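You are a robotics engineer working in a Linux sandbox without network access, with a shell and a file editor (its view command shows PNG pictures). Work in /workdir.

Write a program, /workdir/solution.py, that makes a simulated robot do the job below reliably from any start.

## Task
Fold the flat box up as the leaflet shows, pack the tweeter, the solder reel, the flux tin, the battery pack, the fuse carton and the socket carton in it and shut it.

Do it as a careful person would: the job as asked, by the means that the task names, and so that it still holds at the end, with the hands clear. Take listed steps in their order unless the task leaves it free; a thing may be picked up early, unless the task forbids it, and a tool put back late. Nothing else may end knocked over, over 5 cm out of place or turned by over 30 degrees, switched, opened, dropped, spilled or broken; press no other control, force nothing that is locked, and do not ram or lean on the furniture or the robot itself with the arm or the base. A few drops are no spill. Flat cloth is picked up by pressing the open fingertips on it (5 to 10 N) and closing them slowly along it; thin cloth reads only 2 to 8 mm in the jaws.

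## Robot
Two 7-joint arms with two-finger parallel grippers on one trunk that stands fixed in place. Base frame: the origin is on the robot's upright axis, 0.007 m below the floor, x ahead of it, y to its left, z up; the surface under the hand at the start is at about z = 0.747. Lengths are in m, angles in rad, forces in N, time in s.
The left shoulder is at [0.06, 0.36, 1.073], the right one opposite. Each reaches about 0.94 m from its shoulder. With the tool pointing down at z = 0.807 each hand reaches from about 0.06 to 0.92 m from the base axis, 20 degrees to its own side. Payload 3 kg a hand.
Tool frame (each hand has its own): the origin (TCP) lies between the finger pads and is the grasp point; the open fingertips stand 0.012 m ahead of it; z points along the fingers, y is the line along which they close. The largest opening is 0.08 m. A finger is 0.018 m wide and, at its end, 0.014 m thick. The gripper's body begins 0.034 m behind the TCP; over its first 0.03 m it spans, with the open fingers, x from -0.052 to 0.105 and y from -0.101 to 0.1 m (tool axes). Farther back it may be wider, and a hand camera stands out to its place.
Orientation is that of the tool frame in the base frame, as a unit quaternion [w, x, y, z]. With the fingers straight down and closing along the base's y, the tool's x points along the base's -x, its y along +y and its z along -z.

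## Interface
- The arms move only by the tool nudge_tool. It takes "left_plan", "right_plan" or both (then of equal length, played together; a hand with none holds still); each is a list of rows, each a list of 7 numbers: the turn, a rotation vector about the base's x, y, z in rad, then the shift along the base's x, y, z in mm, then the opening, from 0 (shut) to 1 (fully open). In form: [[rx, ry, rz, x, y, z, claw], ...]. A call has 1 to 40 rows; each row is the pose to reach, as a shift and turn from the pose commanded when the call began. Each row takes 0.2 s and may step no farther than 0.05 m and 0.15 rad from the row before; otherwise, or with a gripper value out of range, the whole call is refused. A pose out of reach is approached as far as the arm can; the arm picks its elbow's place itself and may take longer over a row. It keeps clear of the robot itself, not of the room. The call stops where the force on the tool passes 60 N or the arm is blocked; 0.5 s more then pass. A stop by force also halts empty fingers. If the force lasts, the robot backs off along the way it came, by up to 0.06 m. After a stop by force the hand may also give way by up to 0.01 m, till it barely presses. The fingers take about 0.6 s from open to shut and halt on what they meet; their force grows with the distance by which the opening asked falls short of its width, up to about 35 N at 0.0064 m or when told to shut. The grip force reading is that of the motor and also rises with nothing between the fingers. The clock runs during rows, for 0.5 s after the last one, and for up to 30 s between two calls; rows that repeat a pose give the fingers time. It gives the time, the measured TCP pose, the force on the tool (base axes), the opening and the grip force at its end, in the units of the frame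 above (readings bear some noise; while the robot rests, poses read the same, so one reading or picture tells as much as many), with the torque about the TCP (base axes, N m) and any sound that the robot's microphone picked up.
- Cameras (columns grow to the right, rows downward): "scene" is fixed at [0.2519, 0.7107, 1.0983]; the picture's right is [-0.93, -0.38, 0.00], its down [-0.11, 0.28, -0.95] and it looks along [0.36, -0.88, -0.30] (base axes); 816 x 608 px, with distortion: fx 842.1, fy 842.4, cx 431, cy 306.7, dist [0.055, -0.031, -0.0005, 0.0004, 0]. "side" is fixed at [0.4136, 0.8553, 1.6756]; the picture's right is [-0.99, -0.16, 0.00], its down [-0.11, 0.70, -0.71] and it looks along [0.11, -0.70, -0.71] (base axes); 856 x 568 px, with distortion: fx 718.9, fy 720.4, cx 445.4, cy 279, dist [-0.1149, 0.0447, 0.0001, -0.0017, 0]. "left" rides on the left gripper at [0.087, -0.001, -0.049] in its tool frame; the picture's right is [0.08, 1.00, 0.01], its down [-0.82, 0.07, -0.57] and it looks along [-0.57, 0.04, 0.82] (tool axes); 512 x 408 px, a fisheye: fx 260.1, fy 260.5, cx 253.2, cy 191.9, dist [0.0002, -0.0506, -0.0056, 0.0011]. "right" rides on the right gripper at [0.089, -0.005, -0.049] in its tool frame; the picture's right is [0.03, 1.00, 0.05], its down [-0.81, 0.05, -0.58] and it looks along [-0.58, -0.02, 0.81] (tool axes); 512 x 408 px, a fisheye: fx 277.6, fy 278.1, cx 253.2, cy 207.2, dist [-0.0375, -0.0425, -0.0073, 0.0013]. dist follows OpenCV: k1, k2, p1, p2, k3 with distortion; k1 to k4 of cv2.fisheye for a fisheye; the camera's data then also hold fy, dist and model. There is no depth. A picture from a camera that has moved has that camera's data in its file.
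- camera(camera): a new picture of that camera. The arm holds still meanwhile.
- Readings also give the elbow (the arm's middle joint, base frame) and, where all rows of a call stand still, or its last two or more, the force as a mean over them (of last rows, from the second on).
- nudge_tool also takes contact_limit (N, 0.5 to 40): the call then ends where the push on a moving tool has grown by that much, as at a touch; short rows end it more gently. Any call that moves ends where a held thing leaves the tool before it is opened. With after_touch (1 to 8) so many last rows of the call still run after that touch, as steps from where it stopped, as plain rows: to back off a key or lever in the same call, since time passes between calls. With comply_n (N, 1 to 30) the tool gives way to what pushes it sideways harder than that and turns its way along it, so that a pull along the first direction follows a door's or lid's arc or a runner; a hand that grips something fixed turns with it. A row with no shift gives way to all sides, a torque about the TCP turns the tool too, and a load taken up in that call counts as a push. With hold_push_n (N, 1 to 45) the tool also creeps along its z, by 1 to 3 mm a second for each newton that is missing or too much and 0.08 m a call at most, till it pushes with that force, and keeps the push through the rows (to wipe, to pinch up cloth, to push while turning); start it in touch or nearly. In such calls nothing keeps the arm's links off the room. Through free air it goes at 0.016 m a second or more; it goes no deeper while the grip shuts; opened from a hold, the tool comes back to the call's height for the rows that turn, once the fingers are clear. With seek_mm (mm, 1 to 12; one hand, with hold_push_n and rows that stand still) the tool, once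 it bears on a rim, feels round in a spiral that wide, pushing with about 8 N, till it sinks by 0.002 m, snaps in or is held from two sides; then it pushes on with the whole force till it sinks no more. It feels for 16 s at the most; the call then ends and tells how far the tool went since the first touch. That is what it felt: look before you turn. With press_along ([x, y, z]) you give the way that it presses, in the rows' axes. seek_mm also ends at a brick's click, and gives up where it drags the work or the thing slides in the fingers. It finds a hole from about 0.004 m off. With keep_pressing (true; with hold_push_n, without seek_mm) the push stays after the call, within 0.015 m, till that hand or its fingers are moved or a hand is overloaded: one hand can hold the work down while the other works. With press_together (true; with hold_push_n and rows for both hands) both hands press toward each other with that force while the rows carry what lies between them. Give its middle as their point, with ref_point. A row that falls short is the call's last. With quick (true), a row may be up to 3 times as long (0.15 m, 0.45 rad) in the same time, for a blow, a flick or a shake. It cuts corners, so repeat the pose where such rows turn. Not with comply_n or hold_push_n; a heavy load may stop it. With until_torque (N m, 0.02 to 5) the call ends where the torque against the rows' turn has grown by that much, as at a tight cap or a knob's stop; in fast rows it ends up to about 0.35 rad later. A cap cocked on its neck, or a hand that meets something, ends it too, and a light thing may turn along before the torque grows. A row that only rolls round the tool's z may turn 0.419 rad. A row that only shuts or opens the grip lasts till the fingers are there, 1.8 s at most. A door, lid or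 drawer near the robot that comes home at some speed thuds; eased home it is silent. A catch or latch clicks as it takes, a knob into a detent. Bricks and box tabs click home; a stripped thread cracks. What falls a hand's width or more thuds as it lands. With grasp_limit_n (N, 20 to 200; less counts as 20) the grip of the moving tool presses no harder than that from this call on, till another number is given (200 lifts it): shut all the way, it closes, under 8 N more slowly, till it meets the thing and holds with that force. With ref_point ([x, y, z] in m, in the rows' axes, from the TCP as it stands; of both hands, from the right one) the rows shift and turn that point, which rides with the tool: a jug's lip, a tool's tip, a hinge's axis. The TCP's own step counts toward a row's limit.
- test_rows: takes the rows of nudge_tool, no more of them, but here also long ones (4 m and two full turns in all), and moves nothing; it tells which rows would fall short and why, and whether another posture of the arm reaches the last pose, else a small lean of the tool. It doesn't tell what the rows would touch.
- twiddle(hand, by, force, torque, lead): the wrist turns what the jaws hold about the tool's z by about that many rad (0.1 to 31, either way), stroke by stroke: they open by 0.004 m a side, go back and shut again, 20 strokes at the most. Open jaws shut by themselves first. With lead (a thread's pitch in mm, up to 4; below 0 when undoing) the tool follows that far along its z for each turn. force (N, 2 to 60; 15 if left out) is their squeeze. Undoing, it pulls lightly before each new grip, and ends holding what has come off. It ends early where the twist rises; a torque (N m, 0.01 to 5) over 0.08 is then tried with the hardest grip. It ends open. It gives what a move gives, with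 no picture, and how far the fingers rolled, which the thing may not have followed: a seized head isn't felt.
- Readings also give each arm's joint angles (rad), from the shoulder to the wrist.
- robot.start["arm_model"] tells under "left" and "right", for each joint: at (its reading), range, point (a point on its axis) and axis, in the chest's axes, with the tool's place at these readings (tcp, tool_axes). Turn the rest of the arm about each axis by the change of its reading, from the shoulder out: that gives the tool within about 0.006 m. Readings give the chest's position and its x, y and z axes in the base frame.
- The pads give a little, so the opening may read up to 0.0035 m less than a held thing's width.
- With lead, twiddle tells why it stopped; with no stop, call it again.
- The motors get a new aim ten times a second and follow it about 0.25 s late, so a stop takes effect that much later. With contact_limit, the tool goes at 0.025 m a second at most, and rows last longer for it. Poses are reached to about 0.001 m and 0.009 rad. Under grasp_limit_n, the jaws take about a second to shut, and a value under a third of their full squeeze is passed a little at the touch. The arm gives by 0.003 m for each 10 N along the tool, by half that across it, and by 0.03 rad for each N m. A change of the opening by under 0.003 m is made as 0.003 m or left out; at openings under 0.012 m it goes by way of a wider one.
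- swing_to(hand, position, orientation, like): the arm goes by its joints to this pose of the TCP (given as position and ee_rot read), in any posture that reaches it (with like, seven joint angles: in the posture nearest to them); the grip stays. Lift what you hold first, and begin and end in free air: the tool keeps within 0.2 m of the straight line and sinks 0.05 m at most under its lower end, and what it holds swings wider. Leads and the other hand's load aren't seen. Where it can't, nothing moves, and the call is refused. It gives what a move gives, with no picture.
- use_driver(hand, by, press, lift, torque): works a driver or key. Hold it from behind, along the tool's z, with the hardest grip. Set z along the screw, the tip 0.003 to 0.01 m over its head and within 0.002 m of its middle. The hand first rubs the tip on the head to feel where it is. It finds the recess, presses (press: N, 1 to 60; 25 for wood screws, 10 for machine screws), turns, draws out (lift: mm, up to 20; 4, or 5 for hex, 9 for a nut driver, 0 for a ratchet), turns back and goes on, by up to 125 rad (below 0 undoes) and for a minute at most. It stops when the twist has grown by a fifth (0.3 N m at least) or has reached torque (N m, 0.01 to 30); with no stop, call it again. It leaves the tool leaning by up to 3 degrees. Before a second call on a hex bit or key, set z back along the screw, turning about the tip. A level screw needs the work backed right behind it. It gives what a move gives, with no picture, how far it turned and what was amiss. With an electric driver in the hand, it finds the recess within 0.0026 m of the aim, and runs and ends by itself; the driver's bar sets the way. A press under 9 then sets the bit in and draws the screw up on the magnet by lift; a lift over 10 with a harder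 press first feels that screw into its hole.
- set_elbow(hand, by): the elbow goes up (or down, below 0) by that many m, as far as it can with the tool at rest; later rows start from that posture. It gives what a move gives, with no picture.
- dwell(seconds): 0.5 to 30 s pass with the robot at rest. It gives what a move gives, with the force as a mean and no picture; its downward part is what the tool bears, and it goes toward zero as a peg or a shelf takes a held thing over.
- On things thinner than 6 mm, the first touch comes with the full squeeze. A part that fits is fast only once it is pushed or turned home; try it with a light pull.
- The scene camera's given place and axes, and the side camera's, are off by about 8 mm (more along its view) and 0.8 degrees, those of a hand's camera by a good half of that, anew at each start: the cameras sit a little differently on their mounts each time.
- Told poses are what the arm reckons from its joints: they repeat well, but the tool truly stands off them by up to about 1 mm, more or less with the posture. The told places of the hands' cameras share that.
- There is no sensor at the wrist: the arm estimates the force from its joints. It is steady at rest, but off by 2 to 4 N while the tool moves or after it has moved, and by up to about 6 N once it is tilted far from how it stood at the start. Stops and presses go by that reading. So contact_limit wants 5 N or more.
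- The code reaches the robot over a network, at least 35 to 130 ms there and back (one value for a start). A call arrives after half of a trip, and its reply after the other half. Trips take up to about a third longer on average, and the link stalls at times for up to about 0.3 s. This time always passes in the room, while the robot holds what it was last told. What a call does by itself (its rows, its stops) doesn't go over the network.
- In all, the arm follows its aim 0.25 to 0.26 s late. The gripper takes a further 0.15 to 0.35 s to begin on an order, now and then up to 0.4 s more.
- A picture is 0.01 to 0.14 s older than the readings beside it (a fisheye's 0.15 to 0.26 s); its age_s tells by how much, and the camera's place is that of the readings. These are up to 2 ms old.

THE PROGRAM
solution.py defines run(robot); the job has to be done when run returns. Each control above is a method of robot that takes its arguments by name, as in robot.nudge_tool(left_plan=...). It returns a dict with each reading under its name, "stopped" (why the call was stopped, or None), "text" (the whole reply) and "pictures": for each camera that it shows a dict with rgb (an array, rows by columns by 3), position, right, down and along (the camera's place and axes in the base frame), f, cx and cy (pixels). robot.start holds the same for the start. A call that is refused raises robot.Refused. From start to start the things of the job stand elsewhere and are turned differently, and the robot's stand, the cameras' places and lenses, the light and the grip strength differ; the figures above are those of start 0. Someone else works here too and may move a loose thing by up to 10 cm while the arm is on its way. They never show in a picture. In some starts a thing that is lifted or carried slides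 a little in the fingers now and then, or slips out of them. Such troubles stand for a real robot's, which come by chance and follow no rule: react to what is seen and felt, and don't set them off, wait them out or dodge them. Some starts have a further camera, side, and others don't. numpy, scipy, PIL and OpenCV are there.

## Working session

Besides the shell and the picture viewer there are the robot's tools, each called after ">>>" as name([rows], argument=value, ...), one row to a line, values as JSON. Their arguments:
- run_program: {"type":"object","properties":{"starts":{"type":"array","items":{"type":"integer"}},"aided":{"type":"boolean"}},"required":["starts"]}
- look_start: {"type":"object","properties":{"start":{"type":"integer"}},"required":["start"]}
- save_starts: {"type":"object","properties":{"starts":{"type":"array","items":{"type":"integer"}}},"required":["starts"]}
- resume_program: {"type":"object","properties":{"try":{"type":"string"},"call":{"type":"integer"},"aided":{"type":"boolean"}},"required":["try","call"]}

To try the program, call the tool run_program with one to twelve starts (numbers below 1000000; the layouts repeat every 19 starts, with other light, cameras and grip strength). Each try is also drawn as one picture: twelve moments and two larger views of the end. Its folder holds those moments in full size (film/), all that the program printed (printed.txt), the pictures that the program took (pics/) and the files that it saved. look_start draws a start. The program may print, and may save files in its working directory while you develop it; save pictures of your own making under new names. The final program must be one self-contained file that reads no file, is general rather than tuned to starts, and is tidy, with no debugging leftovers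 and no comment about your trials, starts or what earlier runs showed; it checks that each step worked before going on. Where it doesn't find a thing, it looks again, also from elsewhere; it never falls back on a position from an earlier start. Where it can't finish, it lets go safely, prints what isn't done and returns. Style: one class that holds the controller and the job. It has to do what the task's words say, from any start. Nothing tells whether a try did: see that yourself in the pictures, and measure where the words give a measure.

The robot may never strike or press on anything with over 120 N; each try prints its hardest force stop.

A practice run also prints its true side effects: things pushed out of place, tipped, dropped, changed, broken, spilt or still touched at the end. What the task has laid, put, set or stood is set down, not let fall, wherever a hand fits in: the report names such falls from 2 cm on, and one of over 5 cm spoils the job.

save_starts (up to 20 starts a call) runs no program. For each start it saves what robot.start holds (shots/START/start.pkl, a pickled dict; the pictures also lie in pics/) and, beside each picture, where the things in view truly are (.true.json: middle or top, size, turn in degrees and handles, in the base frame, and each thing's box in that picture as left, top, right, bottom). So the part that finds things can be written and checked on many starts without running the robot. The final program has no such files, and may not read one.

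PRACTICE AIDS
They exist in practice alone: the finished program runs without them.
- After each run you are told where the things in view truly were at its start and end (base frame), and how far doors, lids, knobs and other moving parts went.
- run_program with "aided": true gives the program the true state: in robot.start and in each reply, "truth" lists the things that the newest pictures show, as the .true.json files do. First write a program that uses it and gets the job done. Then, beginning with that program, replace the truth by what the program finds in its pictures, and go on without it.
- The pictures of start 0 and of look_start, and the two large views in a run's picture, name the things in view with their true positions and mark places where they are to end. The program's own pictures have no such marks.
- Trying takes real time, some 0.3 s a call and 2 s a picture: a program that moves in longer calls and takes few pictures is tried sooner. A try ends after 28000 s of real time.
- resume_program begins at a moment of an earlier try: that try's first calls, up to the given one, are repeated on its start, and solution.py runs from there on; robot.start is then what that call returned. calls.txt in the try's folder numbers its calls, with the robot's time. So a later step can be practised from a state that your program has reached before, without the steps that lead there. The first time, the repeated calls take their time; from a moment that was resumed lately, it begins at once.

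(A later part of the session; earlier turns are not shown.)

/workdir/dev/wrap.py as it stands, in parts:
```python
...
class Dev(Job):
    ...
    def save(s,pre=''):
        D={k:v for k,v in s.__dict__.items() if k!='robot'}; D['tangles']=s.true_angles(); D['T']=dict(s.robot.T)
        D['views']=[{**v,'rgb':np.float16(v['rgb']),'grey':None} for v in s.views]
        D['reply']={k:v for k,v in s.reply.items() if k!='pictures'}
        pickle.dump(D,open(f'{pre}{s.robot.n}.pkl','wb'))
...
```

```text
truly, at the start (base frame, m): flat box middle [0.599, 0.006, 0.748], turned 143.0 degrees; tweeter middle [0.516, -0.364, 0.757], turned -143.0 degrees; flat box inside top [0.598, 0.005, 0.75], turned 143.0 degrees; solder reel middle [0.691, -0.284, 0.757], turned -146.0 degrees; flux tin middle [0.511, 0.28, 0.755], turned 34.0 degrees; battery pack middle [0.456, 0.167, 0.755], turned 127.0 degrees; fuse carton middle [0.423, -0.327, 0.756], turned 179.0 degrees; socket carton middle [0.8, 0.255, 0.757], turned 89.0 degrees; flat box right front ear middle [0.569, 0.164, 0.748], turned to -0.0 degrees (shut 90.0, open 0.0); flat box lid flap middle [0.418, -0.231, 0.748], turned to 0.0 degrees (shut 90.0, open 0.0); flat box lid middle [0.476, -0.155, 0.748], turned to 0.0 degrees (shut 90.0, open 0.0); flat box inner wall middle [0.693, 0.13, 0.748], turned to 0.0 degrees (shut 90.0, open 0.0); flat box left lid wing middle [0.561, -0.224, 0.748], turned to 0.0 degrees (shut 90.0, open 0.0); flat box wall top middle [0.678, 0.11, 0.748], turned to -0.0 degrees (shut 90.0, open 0.0); flat box front wall middle [0.662, 0.089, 0.748], turned to -0.0 degrees (shut 90.0, open 0.0); flat box back wall middle [0.536, -0.077, 0.748], turned to -0.0 degrees (shut 90.0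, open 0.0)
truly, at the end (base frame, m): flat box middle [0.561, 0.056, 0.748], turned 174.0 degrees; tweeter middle [0.556, 0.015, 0.76], turned -153.0 degrees; flat box inside top [0.561, 0.054, 0.75], turned 174.0 degrees; solder reel middle [0.605, 0.013, 0.76], turned 162.0 degrees; flux tin middle [0.508, 0.023, 0.758], turned 75.0 degrees; battery pack middle [0.561, 0.079, 0.758], turned 174.0 degrees; fuse carton middle [0.504, 0.085, 0.759], turned 173.0 degrees; socket carton middle [0.622, 0.071, 0.76], turned 173.0 degrees; flat box lid middle [0.56, 0.049, 0.792], turned to 93.2 degrees (shut 90.0, open 0.0); flat box wall top middle [0.569, 0.134, 0.793], turned to 87.2 degrees (shut 90.0, open 0.0); flat box lid flap middle [0.569, 0.126, 0.773], turned to 86.5 degrees (shut 90.0, open 0.0); flat box inner wall middle [0.569, 0.13, 0.771], turned to 91.9 degrees (shut 90.0, open 0.0); flat box front wall middle [0.57, 0.137, 0.771], turned to 89.3 degrees (shut 90.0, open 0.0); flat box left lid wing middle [0.653, 0.042, 0.775], turned to 87.5 degrees (shut 90.0, open 0.0); flat box right lid wing middle [0.468, 0.062, 0.775], turned to 87.5 degrees (shut 90.0, open 0.0); flat box left front ear middle [0.637, 0.126, 0.771], turned to 89.6 degrees (shut 90.0, open 0.0)
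truly, parts that move: flat box right front ear turns from 90 (shut) to 0 (open) degrees: -0 at the start, -19.1 to 140.2 on the way, 89.6 at the end; flat box lid flap turns from 90 (shut) to 0 (open) degrees: 0 at the start, 0 to 122.2 on the way, 86.5 at the end; flat box lid turns from 90 (shut) to 0 (open) degrees: 0 at the start, -0.1 to 93.2 on the way, 93.2 at the end; flat box inner wall turns from 90 (shut) to 0 (open) degrees: 0 at the start, 0 to 108.8 on the way, 91.9 at the end; flat box left lid wing turns from 90 (shut) to 0 (open) degrees: 0 at the start, 0 to 109.6 on the way, 87.5 at the end; flat box wall top turns from 90 (shut) to 0 (open) degrees: -0 at the start, -0.1 to 99 on the way, 87.2 at the end; flat box front wall turns from 90 (shut) to 0 (open) degrees: -0 at the start, -0 to 93.7 on the way, 89.3 at the end; flat box back wall turns from 90 (shut) to 0 (open) degrees: -0 at the start, -0.1 to 90.7 on the way, 87.5 at the end
Setback in folding the near side: stopped in row 1 (right hand): the force on the tool passed its limit at 69 N (the readings are from after the stop); the commanded pose is now the measured one
Carrying the battery pack: stopped in row 6 (left hand): the force on the tool changed by as much as was asked; the commanded pose now lies on the row's line, as far along as the tool got
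The box is folded, packed and shut.

start 36106: the program ran to its end; ended at 3204 s after 1793 calls; force stops 0; side effects: none; picture: runs/165_start36106/film.png
truly, at the start (base frame, m): flat box middle [0.477, -0.091, 0.751], turned 160.0 degrees; tweeter middle [0.518, -0.49, 0.761], turned -19.0 degrees; flat box inside top [0.476, -0.092, 0.753], turned 160.0 degrees; solder reel middle [0.521, 0.14, 0.759], turned 51.0 degrees; flux tin middle [0.355, -0.452, 0.758], turned -35.0 degrees; battery pack middle [0.656, 0.144, 0.758], turned -45.0 degrees; fuse carton middle [0.471, 0.292, 0.759], turned -41.0 degrees; socket carton middle [0.631, -0.309, 0.76], turned 160.0 degrees; flat box left lid wing middle [0.508, -0.322, 0.751], turned to 0.0 degrees (shut 90.0, open 0.0); flat box left back ear middle [0.552, -0.229, 0.751], turned to 0.0 degrees (shut 90.0, open 0.0); flat box lid middle [0.406, -0.281, 0.751], turned to -0.0 degrees (shut 90.0, open 0.0); flat box back wall middle [0.441, -0.188, 0.751], turned to -0.0 degrees (shut 90.0, open 0.0); flat box wall top middle [0.522, 0.032, 0.751], turned to -0.0 degrees (shut 90.0, open 0.0); flat box inner wall middle [0.53, 0.055, 0.751], turned to 0.0 degrees (shut 90.0, open 0.0); flat box front wall middle [0.513, 0.007, 0.751], turned to -0.0 degrees (shut 90.0, open 0.0); flat box lid flap middle [0.374, -0.37, 0.751], turned to 0.0 degrees (shut 90.0, open 0.0)
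truly, at the end (base frame, m): flat box middle [0.507, 0.056, 0.751], turned 176.0 degrees; tweeter middle [0.502, 0.014, 0.764], turned 17.0 degrees; flat box inside top [0.507, 0.054, 0.753], turned 176.0 degrees; solder reel middle [0.554, 0.013, 0.762], turned 65.0 degrees; flux tin middle [0.454, 0.019, 0.761], turned 21.0 degrees; battery pack middle [0.507, 0.078, 0.761], turned -4.0 degrees; fuse carton middle [0.45, 0.083, 0.762], turned -4.0 degrees; socket carton middle [0.565, 0.073, 0.763], turned 175.0 degrees; flat box lid middle [0.507, 0.049, 0.793], turned to 94.7 degrees (shut 90.0, open 0.0); flat box wall top middle [0.513, 0.134, 0.796], turned to 86.0 degrees (shut 90.0, open 0.0); flat box inner wall middle [0.513, 0.13, 0.774], turned to 93.1 degrees (shut 90.0, open 0.0); flat box lid flap middle [0.512, 0.126, 0.772], turned to 84.9 degrees (shut 90.0, open 0.0); flat box front wall middle [0.513, 0.138, 0.774], turned to 89.4 degrees (shut 90.0, open 0.0); flat box left front ear middle [0.581, 0.129, 0.774], turned to 89.6 degrees (shut 90.0, open 0.0); flat box right front ear middle [0.445, 0.139, 0.774], turned to 89.6 degrees (shut 90.0, open 0.0); flat box left lid wing middle [0.6, 0.045, 0.776], turned to 87.6 degrees (shut 90.0, open 0.0)
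truly, parts that move: flat box left lid wing turns from 90 (shut) to 0 (open) degrees: 0 at the start, 0 to 105.9 on the way, 87.6 at the end; flat box left back ear turns from 90 (shut) to 0 (open) degrees: 0 at the start, -7.3 to 157.8 on the way, 89.9 at the end; flat box lid turns from 90 (shut) to 0 (open) degrees: -0 at the start, -0.3 to 94.7 on the way, 94.7 at the end; flat box back wall turns from 90 (shut) to 0 (open) degrees: -0 at the start, -0.1 to 90.6 on the way, 87.4 at the end; flat box wall top turns from 90 (shut) to 0 (open) degrees: -0 at the start, -0 to 98.3 on the way, 86 at the end; flat box inner wall turns from 90 (shut) to 0 (open) degrees: 0 at the start, 0 to 109.3 on the way, 93.1 at the end; flat box front wall turns from 90 (shut) to 0 (open) degrees: -0 at the start, -0 to 93.9 on the way, 89.4 at the end; flat box lid flap turns from 90 (shut) to 0 (open) degrees: 0 at the start, 0 to 125.3 on the way, 84.9 at the end
Setback in moving the solder reel aside: the solder reel was missed
The box is folded, packed and shut.

start 37058: the program ran to its end; ended at 2353 s after 1297 calls; force stops 0; side effects: none; picture: runs/165_start37058/film.png
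truly, at the start (base frame, m): flat box middle [0.703, -0.104, 0.742], turned 169.0 degrees; tweeter middle [0.631, 0.235, 0.752], turned 167.0 degrees; flat box inside top [0.703, -0.105, 0.744], turned 169.0 degrees; solder reel middle [0.512, -0.144, 0.75], turned -46.0 degrees; flux tin middle [0.809, 0.163, 0.75], turned -119.0 degrees; battery pack middle [0.541, 0.021, 0.749], turned 165.0 degrees; fuse carton middle [0.91, -0.404, 0.751], turned -100.0 degrees; socket carton middle [0.65, -0.462, 0.751], turned -39.0 degrees; flat box right front ear middle [0.606, 0.023, 0.742], turned to -0.0 degrees (shut 90.0, open 0.0); flat box right lid wing middle [0.558, -0.287, 0.742], turned to 0.0 degrees (shut 90.0, open 0.0); flat box inner wall middle [0.732, 0.049, 0.742], turned to 0.0 degrees (shut 90.0, open 0.0); flat box wall top middle [0.727, 0.024, 0.742], turned to -0.0 degrees (shut 90.0, open 0.0); flat box front wall middle [0.722, -0.001, 0.742], turned to -0.0 degrees (shut 90.0, open 0.0); flat box right back ear middle [0.567, -0.184, 0.742], turned to 0.0 degrees (shut 90.0, open 0.0); flat box right side middle [0.586, -0.082, 0.742], turned to 0.0 degrees (shut 90.0, open 0.0); flat box lid flap middle [0.649, -0.397, 0.742], turned to 0.0 degrees (shut 90.0, open 0.0)
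truly, at the end (base frame, m): flat box middle [0.565, 0.045, 0.742], turned 176.0 degrees; tweeter middle [0.562, 0.003, 0.755], turned 180.0 degrees; flat box inside top [0.565, 0.043, 0.744], turned 176.0 degrees; solder reel middle [0.611, 0.003, 0.753], turned -111.0 degrees; flux tin middle [0.512, 0.008, 0.753], turned -62.0 degrees; battery pack middle [0.564, 0.067, 0.752], turned 176.0 degrees; fuse carton middle [0.51, 0.072, 0.754], turned 176.0 degrees; socket carton middle [0.621, 0.064, 0.754], turned -5.0 degrees; flat box lid middle [0.565, 0.037, 0.787], turned to 93.1 degrees (shut 90.0, open 0.0); flat box wall top middle [0.571, 0.123, 0.788], turned to 86.6 degrees (shut 90.0, open 0.0); flat box lid flap middle [0.57, 0.115, 0.768], turned to 86.4 degrees (shut 90.0, open 0.0); flat box inner wall middle [0.571, 0.119, 0.766], turned to 92.4 degrees (shut 90.0, open 0.0); flat box front wall middle [0.571, 0.126, 0.765], turned to 89.3 degrees (shut 90.0, open 0.0); flat box left lid wing middle [0.658, 0.033, 0.77], turned to 87.5 degrees (shut 90.0, open 0.0); flat box right lid wing middle [0.472, 0.047, 0.77], turned to 87.5 degrees (shut 90.0, open 0.0); flat box left front ear middle [0.639, 0.118, 0.765], turned to 89.6 degrees (shut 90.0, open 0.0)
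truly, parts that move: flat box right front ear turns from 90 (shut) to 0 (open) degrees: -0 at the start, -20.6 to 141.4 on the way, 89.6 at the end; flat box right lid wing turns from 90 (shut) to 0 (open) degrees: 0 at the start, 0 to 115.1 on the way, 87.5 at the end; flat box inner wall turns from 90 (shut) to 0 (open) degrees: 0 at the start, 0 to 109.9 on the way, 92.4 at the end; flat box wall top turns from 90 (shut) to 0 (open) degrees: -0 at the start, -0 to 98.9 on the way, 86.6 at the end; flat box front wall turns from 90 (shut) to 0 (open) degrees: -0 at the start, -0 to 94.2 on the way, 89.3 at the end; flat box right back ear turns from 90 (shut) to 0 (open) degrees: 0 at the start, -20.9 to 157.3 on the way, 89.3 at the end; flat box right side turns from 90 (shut) to 0 (open) degrees: 0 at the start, 0 to 145.4 on the way, 89.2 at the end; flat box lid flap turns from 90 (shut) to 0 (open) degrees: 0 at the start, 0 to 119.9 on the way, 86.4 at the end
The box is folded, packed and shut.

start 38011: the program ran to its end; ended at 2203 s after 1216 calls; force stops 0; side effects: none; picture: runs/165_start38011/film.png
truly, at the start (base frame, m): flat box middle [0.539, -0.021, 0.734], turned 167.0 degrees; tweeter middle [0.659, 0.204, 0.742], turned 11.0 degrees; flat box inside top [0.538, -0.023, 0.735], turned 167.0 degrees; solder reel middle [0.591, 0.192, 0.742], turned 102.0 degrees; flux tin middle [0.565, 0.262, 0.741], turned -35.0 degrees; battery pack middle [0.666, -0.238, 0.74], turned -119.0 degrees; fuse carton middle [0.346, -0.325, 0.741], turned -58.0 degrees; socket carton middle [0.595, -0.462, 0.742], turned -161.0 degrees; flat box inner wall middle [0.573, 0.131, 0.734], turned to 0.0 degrees (shut 90.0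, open 0.0); flat box wall top middle [0.568, 0.106, 0.734], turned to -0.0 degrees (shut 90.0, open 0.0); flat box front wall middle [0.562, 0.081, 0.734], turned to -0.0 degrees (shut 90.0, open 0.0); blue jack plug middle [0.561, 0.458, 0.739], turned 140.0 degrees; flat box left front ear middle [0.679, 0.057, 0.734], turned to -0.0 degrees (shut 90.0, open 0.0); flat box right front ear middle [0.446, 0.109, 0.734], turned to -0.0 degrees (shut 90.0, open 0.0); flat box left lid wing middle [0.6, -0.246, 0.734], turned to 0.0 degrees (shut 90.0, open 0.0); flat box lid middle [0.494, -0.219, 0.734], turned to 0.0 degrees (shut 90.0, open 0.0)
truly, at the end (base frame, m): flat box middle [0.509, 0.057, 0.734], turned 177.0 degrees; tweeter middle [0.51, 0.014, 0.745], turned 19.0 degrees; flat box inside top [0.509, 0.055, 0.735], turned 177.0 degrees; solder reel middle [0.557, 0.015, 0.745], turned 86.0 degrees; flux tin middle [0.46, 0.018, 0.744], turned 8.0 degrees; battery pack middle [0.507, 0.081, 0.743], turned 177.0 degrees; fuse carton middle [0.455, 0.083, 0.744], turned 177.0 degrees; socket carton middle [0.567, 0.079, 0.745], turned 177.0 degrees; flat box lid middle [0.509, 0.05, 0.777], turned to 93.8 degrees (shut 90.0, open 0.0); flat box wall top middle [0.513, 0.135, 0.779], turned to 87.8 degrees (shut 90.0, open 0.0); flat box lid flap middle [0.512, 0.127, 0.758], turned to 85.8 degrees (shut 90.0, open 0.0); flat box inner wall middle [0.512, 0.131, 0.757], turned to 91.3 degrees (shut 90.0, open 0.0); flat box front wall middle [0.513, 0.139, 0.756], turned to 89.3 degrees (shut 90.0, open 0.0); flat box left lid wing middle [0.601, 0.048, 0.76], turned to 87.5 degrees (shut 90.0, open 0.0); flat box left front ear middle [0.581, 0.132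, 0.757], turned to 89.6 degrees (shut 90.0, open 0.0); flat box right lid wing middle [0.416, 0.057, 0.76], turned to 87.5 degrees (shut 90.0, open 0.0)
truly, parts that move: flat box inner wall turns from 90 (shut) to 0 (open) degrees: 0 at the start, 0 to 109 on the way, 91.3 at the end; flat box wall top turns from 90 (shut) to 0 (open) degrees: -0 at the start, -0.1 to 98.5 on the way, 87.8 at the end; flat box front wall turns from 90 (shut) to 0 (open) degrees: -0 at the start, -0 to 93.5 on the way, 89.3 at the end; flat box left front ear turns from 90 (shut) to 0 (open) degrees: -0 at the start, -16.1 to 137.4 on the way, 89.6 at the end; flat box right front ear turns from 90 (shut) to 0 (open) degrees: -0 at the start, -18.9 to 136.1 on the way, 89.6 at the end; flat box left lid wing turns from 90 (shut) to 0 (open) degrees: 0 at the start, 0 to 101.9 on the way, 87.5 at the end; flat box lid turns from 90 (shut) to 0 (open) degrees: 0 at the start, -0.2 to 93.8 on the way, 93.8 at the end; flat box lid flap turns from 90 (shut) to 0 (open) degrees: 0 at the start, 0 to 120.4 on the way, 85.8 at the end
Carrying the battery pack: stopped in row 14 (right hand): the held thing left the tool; the commanded pose is now the measured one
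Carrying the battery pack: stopped in row 5 (right hand): the held thing left the tool; the commanded pose is now the measured one
The box is folded, packed and shut.

start 38963: the program ran to its end; ended at 2671 s after 1420 calls; force stops 0; side effects: none; picture: runs/165_start38963/film.png
truly, at the start (base frame, m): flat box middle [0.555, 0.038, 0.732], turned -12.0 degrees; tweeter middle [0.694, -0.28, 0.742], turned 163.0 degrees; flat box inside top [0.555, 0.04, 0.733], turned -12.0 degrees; solder reel middle [0.801, 0.329, 0.741], turned -79.0 degrees; flux tin middle [0.443, 0.279, 0.74], turned 2.0 degrees; battery pack middle [0.51, 0.425, 0.739], turned 175.0 degrees; fuse carton middle [0.558, -0.332, 0.74], turned 123.0 degrees; socket carton middle [0.635, -0.416, 0.741], turned 57.0 degrees; flat box lid middle [0.597, 0.237, 0.732], turned to 0.0 degrees (shut 90.0, open 0.0); flat box lid flap middle [0.617, 0.33, 0.732], turned to 0.0 degrees (shut 90.0, open 0.0); flat box right lid wing middle [0.705, 0.217, 0.732], turned to 0.0 degrees (shut 90.0, open 0.0); flat box left lid wing middle [0.491, 0.263, 0.732], turned to 0.0 degrees (shut 90.0, open 0.0); flat box back wall middle [0.577, 0.14, 0.732], turned to -0.0 degrees (shut 90.0, open 0.0); flat box right front ear middle [0.649, -0.091, 0.732], turned to -0.0 degrees (shut 90.0, open 0.0); flat box inner wall middle [0.523, -0.114, 0.732], turned to 0.0 degrees (shut 90.0, open 0.0); flat box right back ear middle [0.693, 0.115, 0.732], turned to 0.0 degrees (shut 90.0, open 0.0)
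truly, at the end (base frame, m): flat box middle [0.56, -0.117, 0.732], turned 10.0 degrees; tweeter middle [0.552, -0.077, 0.745], turned 159.0 degrees; flat box inside top [0.56, -0.115, 0.733], turned 10.0 degrees; solder reel middle [0.601, -0.07, 0.744], turned -11.0 degrees; flux tin middle [0.501, -0.084, 0.743], turned -8.0 degrees; battery pack middle [0.562, -0.142, 0.742], turned -168.0 degrees; fuse carton middle [0.506, -0.152, 0.743], turned -169.0 degrees; socket carton middle [0.62, -0.13, 0.744], turned -168.0 degrees; flat box lid middle [0.559, -0.112, 0.778], turned to 88.7 degrees (shut 90.0, open 0.0); flat box wall top middle [0.574, -0.194, 0.777], turned to 87.3 degrees (shut 90.0, open 0.0); flat box lid flap middle [0.573, -0.187, 0.761], turned to 91.5 degrees (shut 90.0, open 0.0); flat box inner wall middle [0.573, -0.19, 0.755], turned to 91.8 degrees (shut 90.0, open 0.0); flat box front wall middle [0.575, -0.197, 0.755], turned to 89.3 degrees (shut 90.0, open 0.0); flat box left lid wing middle [0.469, -0.132, 0.761], turned to 87.4 degrees (shut 90.0, open 0.0); flat box right lid wing middle [0.651, -0.099, 0.761], turned to 87.4 degrees (shut 90.0, open 0.0); flat box left front ear middle [0.507, -0.206, 0.755], turned to 89.6 degrees (shut 90.0, open 0.0)
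truly, parts that move: flat box lid turns from 90 (shut) to 0 (open) degrees: 0 at the start, 0 to 88.7 on the way, 88.7 at the end; flat box lid flap turns from 90 (shut) to 0 (open) degrees: 0 at the start, 0 to 121.7 on the way, 91.5 at the end; flat box right lid wing turns from 90 (shut) to 0 (open) degrees: 0 at the start, 0 to 108.9 on the way, 87.4 at the end; flat box left lid wing turns from 90 (shut) to 0 (open) degrees: 0 at the start, 0 to 117.2 on the way, 87.4 at the end; flat box back wall turns from 90 (shut) to 0 (open) degrees: -0 at the start, -0.1 to 90.6 on the way, 90.6 at the end; flat box right front ear turns from 90 (shut) to 0 (open) degrees: -0 at the start, -16.7 to 136.7 on the way, 89.6 at the end; flat box inner wall turns from 90 (shut) to 0 (open) degrees: 0 at the start, 0 to 109 on the way, 91.8 at the end; flat box right back ear turns from 90 (shut) to 0 (open) degrees: 0 at the start, -17.1 to 157.8 on the way, 91.2 at the end
Setback in moving the flux tin aside: stopped in row 6 (left hand): the force on the tool changed by as much as was asked; the commanded pose now lies on the row's line, as far along as the tool got
The box is folded, packed and shut.

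start 39915: the program ran to its end; ended at 1526 s after 869 calls; force stops 1, the hardest at 69 N; side effects: sp tweeter on the floor; spares flap is still touched; spares left dust is still touched; picture: runs/165_start39915/film.png
truly, at the start (base frame, m): flat box middle [0.625, -0.066, 0.749], turned -172.0 degrees; tweeter middle [0.507, 0.227, 0.757], turned -139.0 degrees; flat box inside top [0.626, -0.068, 0.75], turned -172.0 degrees; solder reel middle [0.694, -0.443, 0.758], turned 102.0 degrees; flux tin middle [0.763, 0.136, 0.756], turned -8.0 degrees; battery pack middle [0.554, -0.494, 0.756], turned 16.0 degrees; fuse carton middle [0.66, 0.265, 0.756], turned 53.0 degrees; socket carton middle [0.5, -0.303, 0.757], turned 67.0 degrees; flat box lid flap middle [0.667, -0.361, 0.749], turned to 0.0 degrees (shut 90.0, open 0.0); flat box inner wall middle [0.604, 0.088, 0.749], turned to 0.0 degrees (shut 90.0, open 0.0); flat box right lid wing middle [0.546, -0.285, 0.749], turned to 0.0 degrees (shut 90.0, open 0.0); flat box wall top middle [0.607, 0.063, 0.749], turned to -0.0 degrees (shut 90.0, open 0.0); flat box right front ear middle [0.493, 0.023, 0.749], turned to -0.0 degrees (shut 90.0, open 0.0); flat box front wall middle [0.611, 0.037, 0.749], turned to -0.0 degrees (shut 90.0, open 0.0); flat box lid middle [0.654, -0.267, 0.749], turned to 0.0 degrees (shut 90.0, open 0.0); flat box right back ear middle [0.522, -0.185, 0.749], turned to 0.0 degrees (shut 90.0, open 0.0)
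truly, at the end (base frame, m): flat box middle [0.347, -0.085, 0.099], turned -75.0 degrees; tweeter middle [0.238, -0.102, 0.026], turned -99.0 degrees; flat box inside top [0.345, -0.086, 0.098], turned -75.0 degrees; solder reel middle [0.515, -0.113, 0.758], turned -80.0 degrees; flux tin middle [0.784, 0.185, 0.756], turned -16.0 degrees; battery pack middle [0.554, -0.494, 0.756], turned 16.0 degrees; fuse carton middle [0.724, 0.354, 0.756], turned 64.0 degrees; socket carton middle [0.636, -0.535, 0.757], turned -17.0 degrees; yellow jack plug middle [0.473, 0.412, 0.754], turned 163.0 degrees; red jack plug middle [0.532, 0.432, 0.754], turned -156.0 degrees; green jack plug middle [0.595, 0.43, 0.754], turned 160.0 degrees; leaflet middle [0.925, -0.138, 0.88], turned -88.0 degrees
truly, parts that move: flat box lid flap turns from 90 (shut) to 0 (open) degrees: 0 at the start, 0 to 122.3 on the way, 62.6 at the end; flat box inner wall turns from 90 (shut) to 0 (open) degrees: 0 at the start, 0 to 107.9 on the way, 91.1 at the end; flat box right lid wing turns from 90 (shut) to 0 (open) degrees: 0 at the start, 0 to 96.6 on the way, 50.4 at the end; flat box wall top turns from 90 (shut) to 0 (open) degrees: -0 at the start, -0.1 to 98.9 on the way, 88 at the end; flat box right front ear turns from 90 (shut) to 0 (open) degrees: -0 at the start, -18.4 to 139.9 on the way, 89.6 at the end; flat box front wall turns from 90 (shut) to 0 (open) degrees: -0 at the start, -0 to 93.6 on the way, 89.3 at the end; flat box lid turns from 90 (shut) to 0 (open) degrees: 0 at the start, -12 to 28.5 on the way, -2.3 at the end; flat box right back ear turns from 90 (shut) to 0 (open) degrees: 0 at the start, -18.7 to 158.3 on the way, 90.9 at the end
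Carrying the solder reel: stopped in row 15 (right hand): the held thing left the tool; the commanded pose is now the measured one
Setback in packing the solder reel: the solder reel was missed
Carrying the solder reel: stopped in row 11 (right hand): the force on the tool passed its limit at 69 N (the readings are from after the stop); the commanded pose is now the measured one
Carrying the solder reel: stopped in row 4 (right hand): the force on the tool changed by as much as was asked; the commanded pose now lies on the row's line, as far along as the tool got
Setback in packing the solder reel: the box is not where it was
Setback in packing the solder reel: the box is not where it was
Setback in packing the solder reel: the box is not where it was
Setback in packing the solder reel: the box is not where it was
Gave up packing the solder reel. Not done: packing the parts, moving the box back, shutting the lid

start 40867: the program ran to its end; ended at 3010 s after 1615 calls; force stops 0; side effects: none; picture: runs/165_start40867/film.png
truly, at the start (base frame, m): flat box middle [0.537, 0.028, 0.733], turned -178.0 degrees; tweeter middle [0.383, -0.386, 0.742], turned 95.0 degrees; flat box inside top [0.537, 0.026, 0.734], turned -178.0 degrees; solder reel middle [0.482, 0.296, 0.741], turned 94.0 degrees; flux tin middle [0.77, 0.231, 0.74], turned 97.0 degrees; battery pack middle [0.617, -0.356, 0.739], turned -167.0 degrees; fuse carton middle [0.397, -0.219, 0.741], turned 92.0 degrees; socket carton middle [0.686, 0.33, 0.742], turned 131.0 degrees; flat box lid flap middle [0.545, -0.27, 0.733], turned to 0.0 degrees (shut 90.0, open 0.0); flat box lid middle [0.543, -0.175, 0.733], turned to 0.0 degrees (shut 90.0, open 0.0); flat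 box left lid wing middle [0.652, -0.175, 0.733], turned to 0.0 degrees (shut 90.0, open 0.0); yellow jack plug middle [0.427, 0.486, 0.738], turned -173.0 degrees; red jack plug middle [0.488, 0.477, 0.738], turned -162.0 degrees; green jack plug middle [0.553, 0.496, 0.738], turned 161.0 degrees; flat box right lid wing middle [0.434, -0.181, 0.733], turned to 0.0 degrees (shut 90.0, open 0.0); flat box back wall middle [0.54, -0.076, 0.733], turned to -0.0 degrees (shut 90.0, open 0.0)
truly, at the end (base frame, m): flat box middle [0.545, 0.056, 0.733], turned 175.0 degrees; tweeter middle [0.541, 0.015, 0.745], turned 90.0 degrees; flat box inside top [0.545, 0.055, 0.734], turned 175.0 degrees; solder reel middle [0.594, 0.017, 0.744], turned 73.0 degrees; flux tin middle [0.493, 0.02, 0.743], turned 177.0 degrees; battery pack middle [0.543, 0.08, 0.742], turned 175.0 degrees; fuse carton middle [0.486, 0.089, 0.744], turned -5.0 degrees; socket carton middle [0.607, 0.078, 0.745], turned 174.0 degrees; flat box lid middle [0.544, 0.049, 0.777], turned to 93.0 degrees (shut 90.0, open 0.0); flat box wall top middle [0.551, 0.135, 0.778], turned to 88.6 degrees (shut 90.0, open 0.0); flat box lid flap middle [0.551, 0.126, 0.759], turned to 86.5 degrees (shut 90.0, open 0.0); flat box inner wall middle [0.551, 0.131, 0.756], turned to 90.5 degrees (shut 90.0, open 0.0); flat box front wall middle [0.552, 0.138, 0.755], turned to 89.3 degrees (shut 90.0, open 0.0); flat box left lid wing middle [0.637, 0.044, 0.76], turned to 87.5 degrees (shut 90.0, open 0.0); flat box right lid wing middle [0.452, 0.06, 0.76], turned to 87.5 degrees (shut 90.0, open 0.0); flat box left front ear middle [0.619, 0.129, 0.756], turned to 89.6 degrees (shut 90.0, open 0.0)
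truly, parts that move: flat box lid flap turns from 90 (shut) to 0 (open) degrees: 0 at the start, 0 to 122.2 on the way, 86.5 at the end; flat box lid turns from 90 (shut) to 0 (open) degrees: 0 at the start, 0 to 93 on the way, 93 at the end; flat box left lid wing turns from 90 (shut) to 0 (open) degrees: 0 at the start, 0 to 106.7 on the way, 87.5 at the end; flat box right lid wing turns from 90 (shut) to 0 (open) degrees: 0 at the start, 0 to 114.1 on the way, 87.5 at the end; flat box back wall turns from 90 (shut) to 0 (open) degrees: -0 at the start, -0.1 to 90.7 on the way, 87.1 at the end; flat box right back ear turns from 90 (shut) to 0 (open) degrees: 0 at the start, -21.7 to 158.4 on the way, 89.3 at the end; flat box inner wall turns from 90 (shut) to 0 (open) degrees: 0 at the start, 0 to 109.4 on the way, 90.5 at the end; flat box wall top turns from 90 (shut) to 0 (open) degrees: -0 at the start, -0 to 98.8 on the way, 88.6 at the end
Setback in moving the solder reel aside: the solder reel was missed
The box is folded, packed and shut.

start 41800: the program ran to its end; ended at 1665 s after 934 calls; force stops 0; side effects: none; picture: runs/165_start41800/film.png
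truly, at the start (base frame, m): flat box middle [0.524, 0.015, 0.748], turned 165.0 degrees; tweeter middle [0.661, -0.309, 0.758], turned 138.0 degrees; flat box inside top [0.524, 0.013, 0.75], turned 165.0 degrees; solder reel middle [0.635, 0.259, 0.757], turned -100.0 degrees; flux tin middle [0.458, 0.216, 0.756], turned -141.0 degrees; battery pack middle [0.785, 0.122, 0.755], turned -19.0 degrees; fuse carton middle [0.508, -0.397, 0.755], turned 33.0 degrees; socket carton middle [0.581, -0.432, 0.757], turned 171.0 degrees; flat box inner wall middle [0.565, 0.165, 0.748], turned to 0.0 degrees (shut 90.0, open 0.0); flat box wall top middle [0.558, 0.14, 0.748], turned to -0.0 degrees (shut 90.0, open 0.0); flat box front wall middle [0.551, 0.115, 0.748], turned to -0.0 degrees (shut 90.0, open 0.0); flat box left front ear middle [0.667, 0.087, 0.748], turned to -0.0 degrees (shut 90.0, open 0.0); flat box right front ear middle [0.437, 0.149, 0.748], turned to -0.0 degrees (shut 90.0, open 0.0); flat box lid flap middle [0.447, -0.273, 0.748], turned to 0.0 degrees (shut 90.0, open 0.0); flat box lid middle [0.472, -0.182, 0.748], turned to -0.0 degrees (shut 90.0, open 0.0); flat box left side middle [0.64, -0.016, 0.748], turned to 0.0 degrees (shut 90.0, open 0.0)
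truly, at the end (base frame, m): flat box middle [0.558, 0.055, 0.748], turned 177.0 degrees; tweeter middle [0.558, 0.015, 0.761], turned 140.0 degrees; flat box inside top [0.558, 0.053, 0.75], turned 177.0 degrees; solder reel middle [0.604, 0.017, 0.76], turned -129.0 degrees; flux tin middle [0.506, 0.02, 0.759], turned -91.0 degrees; battery pack middle [0.557, 0.081, 0.758], turned -3.0 degrees; fuse carton middle [0.502, 0.084, 0.758], turned -3.0 degrees; socket carton middle [0.616, 0.079, 0.76], turned 176.0 degrees; flat box lid middle [0.558, 0.048, 0.795], turned to 92.0 degrees (shut 90.0, open 0.0); flat box wall top middle [0.561, 0.133, 0.794], turned to 86.4 degrees (shut 90.0, open 0.0); flat box lid flap middle [0.561, 0.125, 0.778], turned to 87.3 degrees (shut 90.0, open 0.0); flat box inner wall middle [0.561, 0.13, 0.772], turned to 92.7 degrees (shut 90.0, open 0.0); flat box front wall middle [0.562, 0.137, 0.771], turned to 89.3 degrees (shut 90.0, open 0.0); flat box left lid wing middle [0.65, 0.047, 0.777], turned to 87.4 degrees (shut 90.0, open 0.0); flat box right lid wing middle [0.465, 0.055, 0.777], turned to 87.4 degrees (shut 90.0, open 0.0); flat box left front ear middle [0.63, 0.13, 0.771], turned to 89.6 degrees (shut 90.0, open 0.0)
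truly, parts that move: flat box inner wall turns from 90 (shut) to 0 (open) degrees: 0 at the start, 0 to 110.5 on the way, 92.7 at the end; flat box wall top turns from 90 (shut) to 0 (open) degrees: -0 at the start, -0.1 to 98.9 on the way, 86.4 at the end; flat box front wall turns from 90 (shut) to 0 (open) degrees: -0 at the start, -0.2 to 94 on the way, 89.3 at the end; flat box left front ear turns from 90 (shut) to 0 (open) degrees: -0 at the start, -17.3 to 138.5 on the way, 89.6 at the end; flat box right front ear turns from 90 (shut) to 0 (open) degrees: -0 at the start, -18.2 to 139 on the way, 89.6 at the end; flat box lid flap turns from 90 (shut) to 0 (open) degrees: 0 at the start, 0 to 122.1 on the way, 87.3 at the end; flat box lid turns from 90 (shut) to 0 (open) degrees: -0 at the start, -0.3 to 92 on the way, 92 at the end; flat box left side turns from 90 (shut) to 0 (open) degrees: 0 at the start, 0 to 144 on the way, 89.1 at the end
The box is folded, packed and shut.

start 42757: the program ran to its end; ended at 2787 s after 1491 calls; force stops 0; side effects: none; picture: runs/165_start42757/film.png
truly, at the start (base frame, m): flat box middle [0.509, 0.093, 0.742], turned 161.0 degrees; tweeter middle [0.615, 0.296, 0.752], turned 128.0 degrees; flat box inside top [0.509, 0.092, 0.744], turned 161.0 degrees; solder reel middle [0.612, -0.34, 0.751], turned 142.0 degrees; flux tin middle [0.407, 0.281, 0.749], turned -135.0 degrees; battery pack middle [0.527, -0.405, 0.749], turned 36.0 degrees; fuse carton middle [0.494, -0.336, 0.75], turned -43.0 degrees; socket carton middle [0.591, 0.402, 0.751], turned -24.0 degrees; flat box left lid wing middle [0.544, -0.138, 0.742], turned to 0.0 degrees (shut 90.0, open 0.0);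 flat box left back ear middle [0.587, -0.044, 0.742], turned to 0.0 degrees (shut 90.0, open 0.0); flat box lid flap middle [0.411, -0.188, 0.742], turned to 0.0 degrees (shut 90.0, open 0.0); flat box lid middle [0.442, -0.099, 0.742], turned to -0.0 degrees (shut 90.0, open 0.0); flat box inner wall middle [0.56, 0.24, 0.742], turned to 0.0 degrees (shut 90.0, open 0.0); flat box wall top middle [0.552, 0.216, 0.742], turned to -0.0 degrees (shut 90.0, open 0.0); flat box front wall middle [0.544, 0.192, 0.742], turned to -0.0 degrees (shut 90.0, open 0.0); flat box right front ear middle [0.432, 0.233, 0.742], turned to -0.0 degrees (shut 90.0, open 0.0)
truly, at the end (base frame, m): flat box middle [0.539, 0.054, 0.742], turned -179.0 degrees; tweeter middle [0.539, 0.013, 0.755], turned 144.0 degrees; flat box inside top [0.539, 0.053, 0.744], turned -179.0 degrees; solder reel middle [0.587, 0.017, 0.754], turned 108.0 degrees; flux tin middle [0.491, 0.015, 0.752], turned -91.0 degrees; battery pack middle [0.538, 0.079, 0.752], turned 1.0 degrees; fuse carton middle [0.479, 0.076, 0.753], turned 1.0 degrees; socket carton middle [0.596, 0.078, 0.754], turned 0.0 degrees; flat box lid middle [0.539, 0.047, 0.787], turned to 93.1 degrees (shut 90.0, open 0.0); flat box wall top middle [0.538, 0.133, 0.787], turned to 86.7 degrees (shut 90.0, open 0.0); flat box lid flap middle [0.538, 0.125, 0.768], turned to 86.5 degrees (shut 90.0, open 0.0); flat box inner wall middle [0.538, 0.129, 0.766], turned to 92.4 degrees (shut 90.0, open 0.0); flat box front wall middle [0.538, 0.136, 0.765], turned to 89.3 degrees (shut 90.0, open 0.0); flat box right lid wing middle [0.446, 0.049, 0.769], turned to 87.5 degrees (shut 90.0, open 0.0); flat box left lid wing middle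 [0.632, 0.051, 0.769], turned to 87.5 degrees (shut 90.0, open 0.0); flat box right front ear middle [0.469, 0.132, 0.765], turned to 89.6 degrees (shut 90.0, open 0.0)
truly, parts that move: flat box left lid wing turns from 90 (shut) to 0 (open) degrees: 0 at the start, 0 to 105.1 on the way, 87.5 at the end; flat box left back ear turns from 90 (shut) to 0 (open) degrees: 0 at the start, -16.7 to 158.5 on the way, 89.4 at the end; flat box lid flap turns from 90 (shut) to 0 (open) degrees: 0 at the start, 0 to 119.6 on the way, 86.5 at the end; flat box lid turns from 90 (shut) to 0 (open) degrees: -0 at the start, -0.2 to 93.1 on the way, 93.1 at the end; flat box inner wall turns from 90 (shut) to 0 (open) degrees: 0 at the start, 0 to 109.1 on the way, 92.4 at the end; flat box wall top turns from 90 (shut) to 0 (open) degrees: -0 at the start, -0 to 98.8 on the way, 86.7 at the end; flat box front wall turns from 90 (shut) to 0 (open) degrees: -0 at the start, -0 to 93.8 on the way, 89.3 at the end; flat box right front ear turns from 90 (shut) to 0 (open) degrees: -0 at the start, -16.5 to 139.8 on the way, 89.6 at the end
The box is folded, packed and shut.
```

View /workdir/runs/165_start39915/film.png

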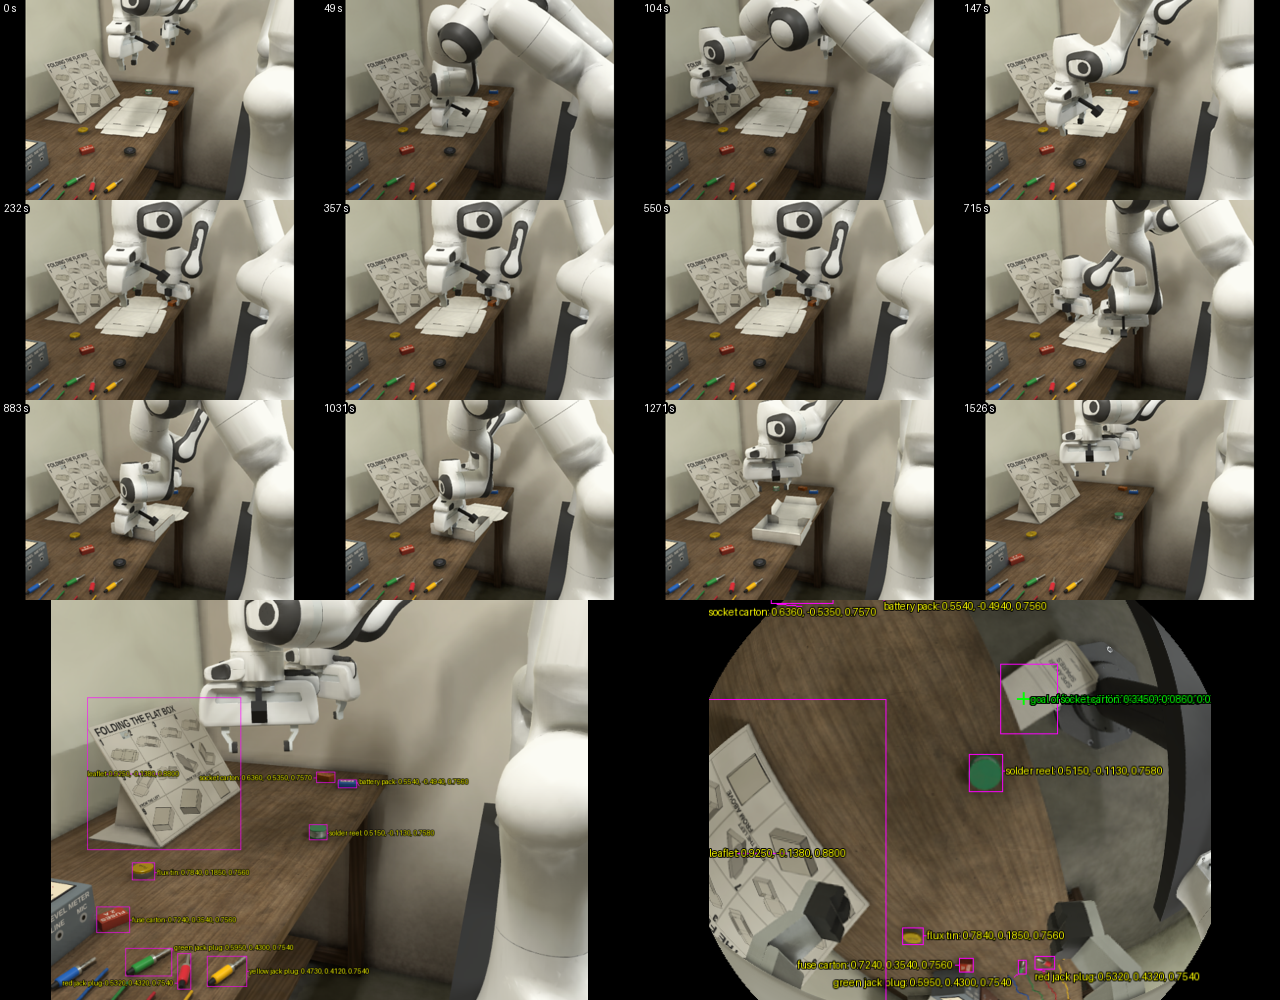

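```bash
cd /workdir && ls runs/165_start39915 && ls runs/165_start39915/pics | grep png | tail -60 && tail -130 runs/165_start39915/calls.txt | cut -c1-220
```

```text
calls.txt
film
film.png
pics
printed.txt
solution.py
711_right.png
724_left.png
725_right.png
751_left.png
752_right.png
759_left.png
762_left.png
763_right.png
771_left.png
785_left.png
789_left.png
790_right.png
798_right.png
809_left.png
810_right.png
813_right.png
816_right.png
824_left.png
825_right.png
829_right.png
832_left.png
836_left.png
837_right.png
842_left.png
843_right.png
846_left.png
847_right.png
850_right.png
864_left.png
865_right.png
868_left.png
869_right.png
872_left.png
873_right.png
877_left.png
878_right.png
882_left.png
883_right.png
885_left.png
886_right.png
889_left.png
890_right.png
894_left.png
895_right.png
900_left.png
901_right.png
903_left.png
904_right.png
907_left.png
908_right.png
912_left.png
913_right.png
917_left.png
918_right.png
920_left.png
921_right.png
924_left.png
925_right.png
930_left.png
931_right.png
740 1345.8 s nudge_tool
741 1347.1 s nudge_tool
742 1350.5 s nudge_tool
743 1352.8 s nudge_tool
744 1354.2 s nudge_tool
745 1358.2 s nudge_tool
746 1358.2 s camera
747 1358.3 s camera
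748 1361.0 s nudge_tool
749 1362.3 s nudge_tool
750 1362.4 s camera
751 1363.2 s nudge_tool
752 1364.5 s nudge_tool
753 1364.6 s camera
754 1366.5 s nudge_tool
755 1368.0 s swing_to
756 1369.7 s nudge_tool
757 1371.5 s nudge_tool
758 1376.2 s nudge_tool
759 1379.5 s nudge_tool
760 1383.7 s nudge_tool
761 1383.8 s camera
762 1383.8 s camera
763 1385.2 s swing_to
764 1387.9 s nudge_tool
765 1389.3 s nudge_tool
766 1389.3 s camera
767 1391.5 s nudge_tool
768 1394.0 s nudge_tool
769 1394.1 s camera
770 1395.7 s swing_to
771 1397.2 s swing_to
772 1400.2 s nudge_tool
773 1400.2 s camera
774 1400.3 s camera
775 1401.9 s swing_to
776 1403.2 s swing_to
777 1404.9 s swing_to
778 1407.0 s nudge_tool
779 1407.1 s camera
780 1407.1 s camera
781 1410.3 s nudge_tool
782 1410.3 s camera
783 1410.4 s camera
784 1413.0 s nudge_tool
785 1414.6 s nudge_tool
786 1414.6 s camera
787 1416.0 s nudge_tool
788 1417.8 s nudge_tool
789 1419.5 s nudge_tool
790 1425.5 s nudge_tool
791 1427.2 s nudge_tool
792 1430.2 s nudge_tool
793 1431.0 s nudge_tool
794 1433.7 s nudge_tool
795 1435.8 s nudge_tool
796 1437.2 s nudge_tool
797 1439.3 s nudge_tool
798 1440.8 s nudge_tool
799 1444.0 s nudge_tool
800 1444.0 s camera
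801 1444.1 s camera
802 1445.8 s swing_to
803 1449.7 s nudge_tool
804 1449.8 s camera
805 1449.8 s camera
806 1451.1 s swing_to
807 1453.1 s nudge_tool
808 1453.1 s camera
809 1453.2 s camera
810 1454.6 s swing_to
811 1456.0 s swing_to
812 1459.2 s nudge_tool
813 1459.2 s camera
814 1459.3 s camera
815 1460.9 s swing_to
816 1463.7 s nudge_tool
817 1465.5 s nudge_tool
818 1465.5 s camera
819 1465.6 s camera
820 1469.6 s nudge_tool
821 1469.6 s camera
822 1469.7 s camera
823 1471.1 s swing_to
824 1473.0 s nudge_tool
825 1473.1 s camera
826 1473.1 s camera
827 1474.6 s swing_to
828 1476.0 s swing_to
829 1479.1 s nudge_tool
830 1479.2 s camera
831 1479.3 s camera
832 1480.9 s swing_to
833 1483.8 s nudge_tool
834 1485.5 s nudge_tool
835 1485.6 s camera
836 1485.6 s camera
837 1489.7 s nudge_tool
838 1489.8 s camera
839 1489.8 s camera
840 1491.2 s swing_to
841 1493.3 s nudge_tool
842 1493.4 s camera
843 1493.5 s camera
844 1494.9 s swing_to
845 1496.3 s swing_to
846 1499.4 s nudge_tool
847 1499.5 s camera
848 1499.5 s camera
849 1501.1 s swing_to
850 1503.8 s nudge_tool
851 1505.6 s nudge_tool
852 1505.6 s camera
853 1505.7 s camera
854 1509.8 s nudge_tool
855 1509.8 s camera
856 1509.9 s camera
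857 1511.2 s swing_to
858 1513.2 s nudge_tool
859 1513.2 s camera
860 1513.3 s camera
861 1514.8 s swing_to
862 1516.1 s swing_to
863 1517.4 s swing_to
864 1520.5 s nudge_tool
865 1520.6 s camera
866 1520.7 s camera
867 1522.2 s swing_to
868 1525.1 s nudge_tool
869 1526.5 s nudge_tool
```

```bash
cd /workdir && python - <<'E'
from PIL import Image, ImageDraw
import glob,os
d='runs/165_start39915/pics/'
names=['789_left','790_right','798_right','809_left','810_right','813_right','816_right','824_left','825_right','829_right','832_left','836_left','837_right','842_left','843_right','846_left','847_right','850_right','864_left','865_right']
W,H=384,306
im=Image.new('RGB',(W*5,H*4))
for i,n in enumerate(names):
    p=Image.open(d+n+'.png').convert('RGB').resize((W,H))
    ImageDraw.Draw(p).text((4,4),n,fill=(255,255,0))
    im.paste(p,((i%5)*W,(i//5)*H))
im.save('/tmp/m1.png')
E
grep -n "    def \|^def \|^class " solution.py
```

```text
17:def sind(a):
21:def cosd(a):
25:def unit(v):
29:def apart(a, b):
34:def turn(axis, degrees=1.0):
38:def axes_of(frame):
43:def to_base(frame, points):
47:def to_frame(frame, points):
51:def lattice(*axes):
57:def cutting_plan():
59:    def band(*half):
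83:def edge_marks(corners, spacing=6.0):
100:def folded(angles):
115:def eye(view):
120:def project(view, points):
129:def sample(image, pixels):
134:def make_view(picture, tcp, tool, gap, seat):
151:def outline(view, frame, angles, whole=False):
170:def find_edges(view, pixels, across, reach):
180:def search_box(views, frame, angles, shifts, turns):
194:def fit_box(views, frame, angles, loose=(), calibrate=False, level=True, reaches=(16, 8, 4, 3)):
201:    def unpack(values):
206:    def misfit(values):
225:def support(views, frame, angles):
235:def agreement(views, frame, angles):
240:def ear_angle(view, frame, angles, name):
242:    def brownness(angle):
252:def find_box(views, guess, angles, span, turns):
275:def morph(image, operation, cells):
279:def colours(view, points):
284:def flap_shows(view, frame):
291:def against(rgb, wood):
297:def unlike(rgb, wood):
303:def likeness(rgb, hue, wood):
314:def score_parts(views, wood, height):
333:def find_parts(views, wood, allowed, height):
343:def fit_silhouette(hull, slant, size, disc):
358:def patches(like, dark):
369:def bare_discs(view, near, span):
380:def fit_part(view, name, near, wood, others, span):
403:def find_rim(tops, through, heading, offsets, turns, half):
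405:    def strength(offset, by):
417:def smooth_wood(top, where):
431:def chart_bench(views, frame):
472:def facing(heading, lean_x=0, lean_y=0):
477:def pose_to_base(frame, pose):
483:def shifted(pose, by):
487:def raised(pose, by):
491:def opened(pose, gap):
495:def turn_between(a, b):
499:def blend(a, b, share):
503:def tcp_of(pose):
507:def elbow_drift(a, b):
513:def pusher(heading, through=(0, 0, 0), finger=1, usual_sway=0):
518:    def pose(out, z, gap=WIDE, lean=0, sway=usual_sway, twist=0):
525:def on_face(crease, radius, angle):
530:def on_lid(back, lid, along, inside):
537:def on_front_wall(tilt=0):
542:def pushing(y, z, lean, x=0):
548:def at_lid_end(slope, length, depth):
555:def at_near_wing(out, back, lid):
561:def astride_far_wing(out, back, lid, along=122, lean=0):
571:def astride_back_wall(lid, y=83):
578:def room(obstacles, pose):
590:def arm_points(model, joints):
599:def from_shoulder(hand, points):
605:def rim_of(frame, size):
617:def within(zones, frame, points, margin):
639:class Job:
646:    def __init__(self, robot):
662:    def measured(self, hand):
667:    def move(self, ways, step=40, **options):
689:    def work(self, ways, step=40, **options):
693:    def off_wall(self, elbow):
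696:    def elbow_room(self):
699:    def safe_count(self, rows):
706:    def lower(self, poses):
711:    def hover(self, poses):
717:    def come_down(self, poses):
725:    def rise(self):
731:    def part_hands(self, *shifts):
735:    def spread(self, hand):
738:    def tuck_elbow(self, hand, tolerance=.3):
740:        def misfit(angles):
753:    def load(self):
757:    def wait(self, seconds):
760:    def achieve(self, task, step, *arguments):
771:    def back_off(self):
778:    def look_from(self, poses):
791:    def look_around(self, ahead=0):
798:    def gauge_height(self):
814:    def survey(self):
833:    def spot_parts(self, views, ruled_out=()):
843:    def inspect(self):
852:    def locate(self, views, span):
864:    def close_up(self, hand, place):
866:        def over(point):
875:    def refit(self, view, name, span):
883:    def sight(self, name):
911:    def sight_all(self):
916:    def take(self, hand, name):
945:    def close_gently(self, hand, width):
965:    def carry(self, hand, name, goal):
989:    def clear_away(self, name):
990:        def harmless():
1001:    def obstacles(self, but):
1009:    def clutter(self, frame, low, high):
1012:    def work_place(self):
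1017:        def frame(depth, y):
1021:        def cost(place):
1028:    def in_the_way(self, points, margin):
1033:    def off_station(self):
1036:    def make_room(self):
1044:    def set_aside(self, hand, name):
1060:    def slide_box(self):
1062:        def beside(off, up=0):
1088:    def move_back(self):
1096:    def pin(self, hand, pose, force=20):
1105:    def expect(self, spans):
1109:    def crease(self, spans, fold, *arguments):
1121:    def keep_station(self):
1127:    def raise_edge(self, hand, pose, crease, length, top=48, tilt=3):
1144:    def side_pusher(self, hand, y, stagger=0, swivel=0):
1149:    def fold_side(self, s, y, crease, length):
1163:    def stand_sides(self):
1173:    def set_sides(self):
1182:    def pin_floor(self, force=20):
1185:    def pin_front_wall(self, x):
1188:    def grip_front_wall(self):
1194:    def fold_ear(self, name, top):
1200:        def pose(angle, off=0):
1219:    def lock_front(self):
1233:    def unfold_front(self):
1244:    def fold_front(self):
1263:    def press_tabs(self):
1268:        def palm(z, gap):
1287:    def squeeze(self, way, force=200):
1296:    def fold_back(self):
1308:    def lay_out_lid(self):
1321:    def fold_flap(self):
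1336:    def stowed(self, name):
1343:    def stow(self, name):
1357:    def pack(self):
1366:    def shut(self):
1385:    def set_back(self):
1396:    def tuck_wings(self):
1401:        def both(*bends):
1405:        def clamping():
1427:    def shift_hold(self):
1434:    def tuck_flap(self):
1461:    def steps(self):
1481:    def run(self):
1492:def run(robot):
```

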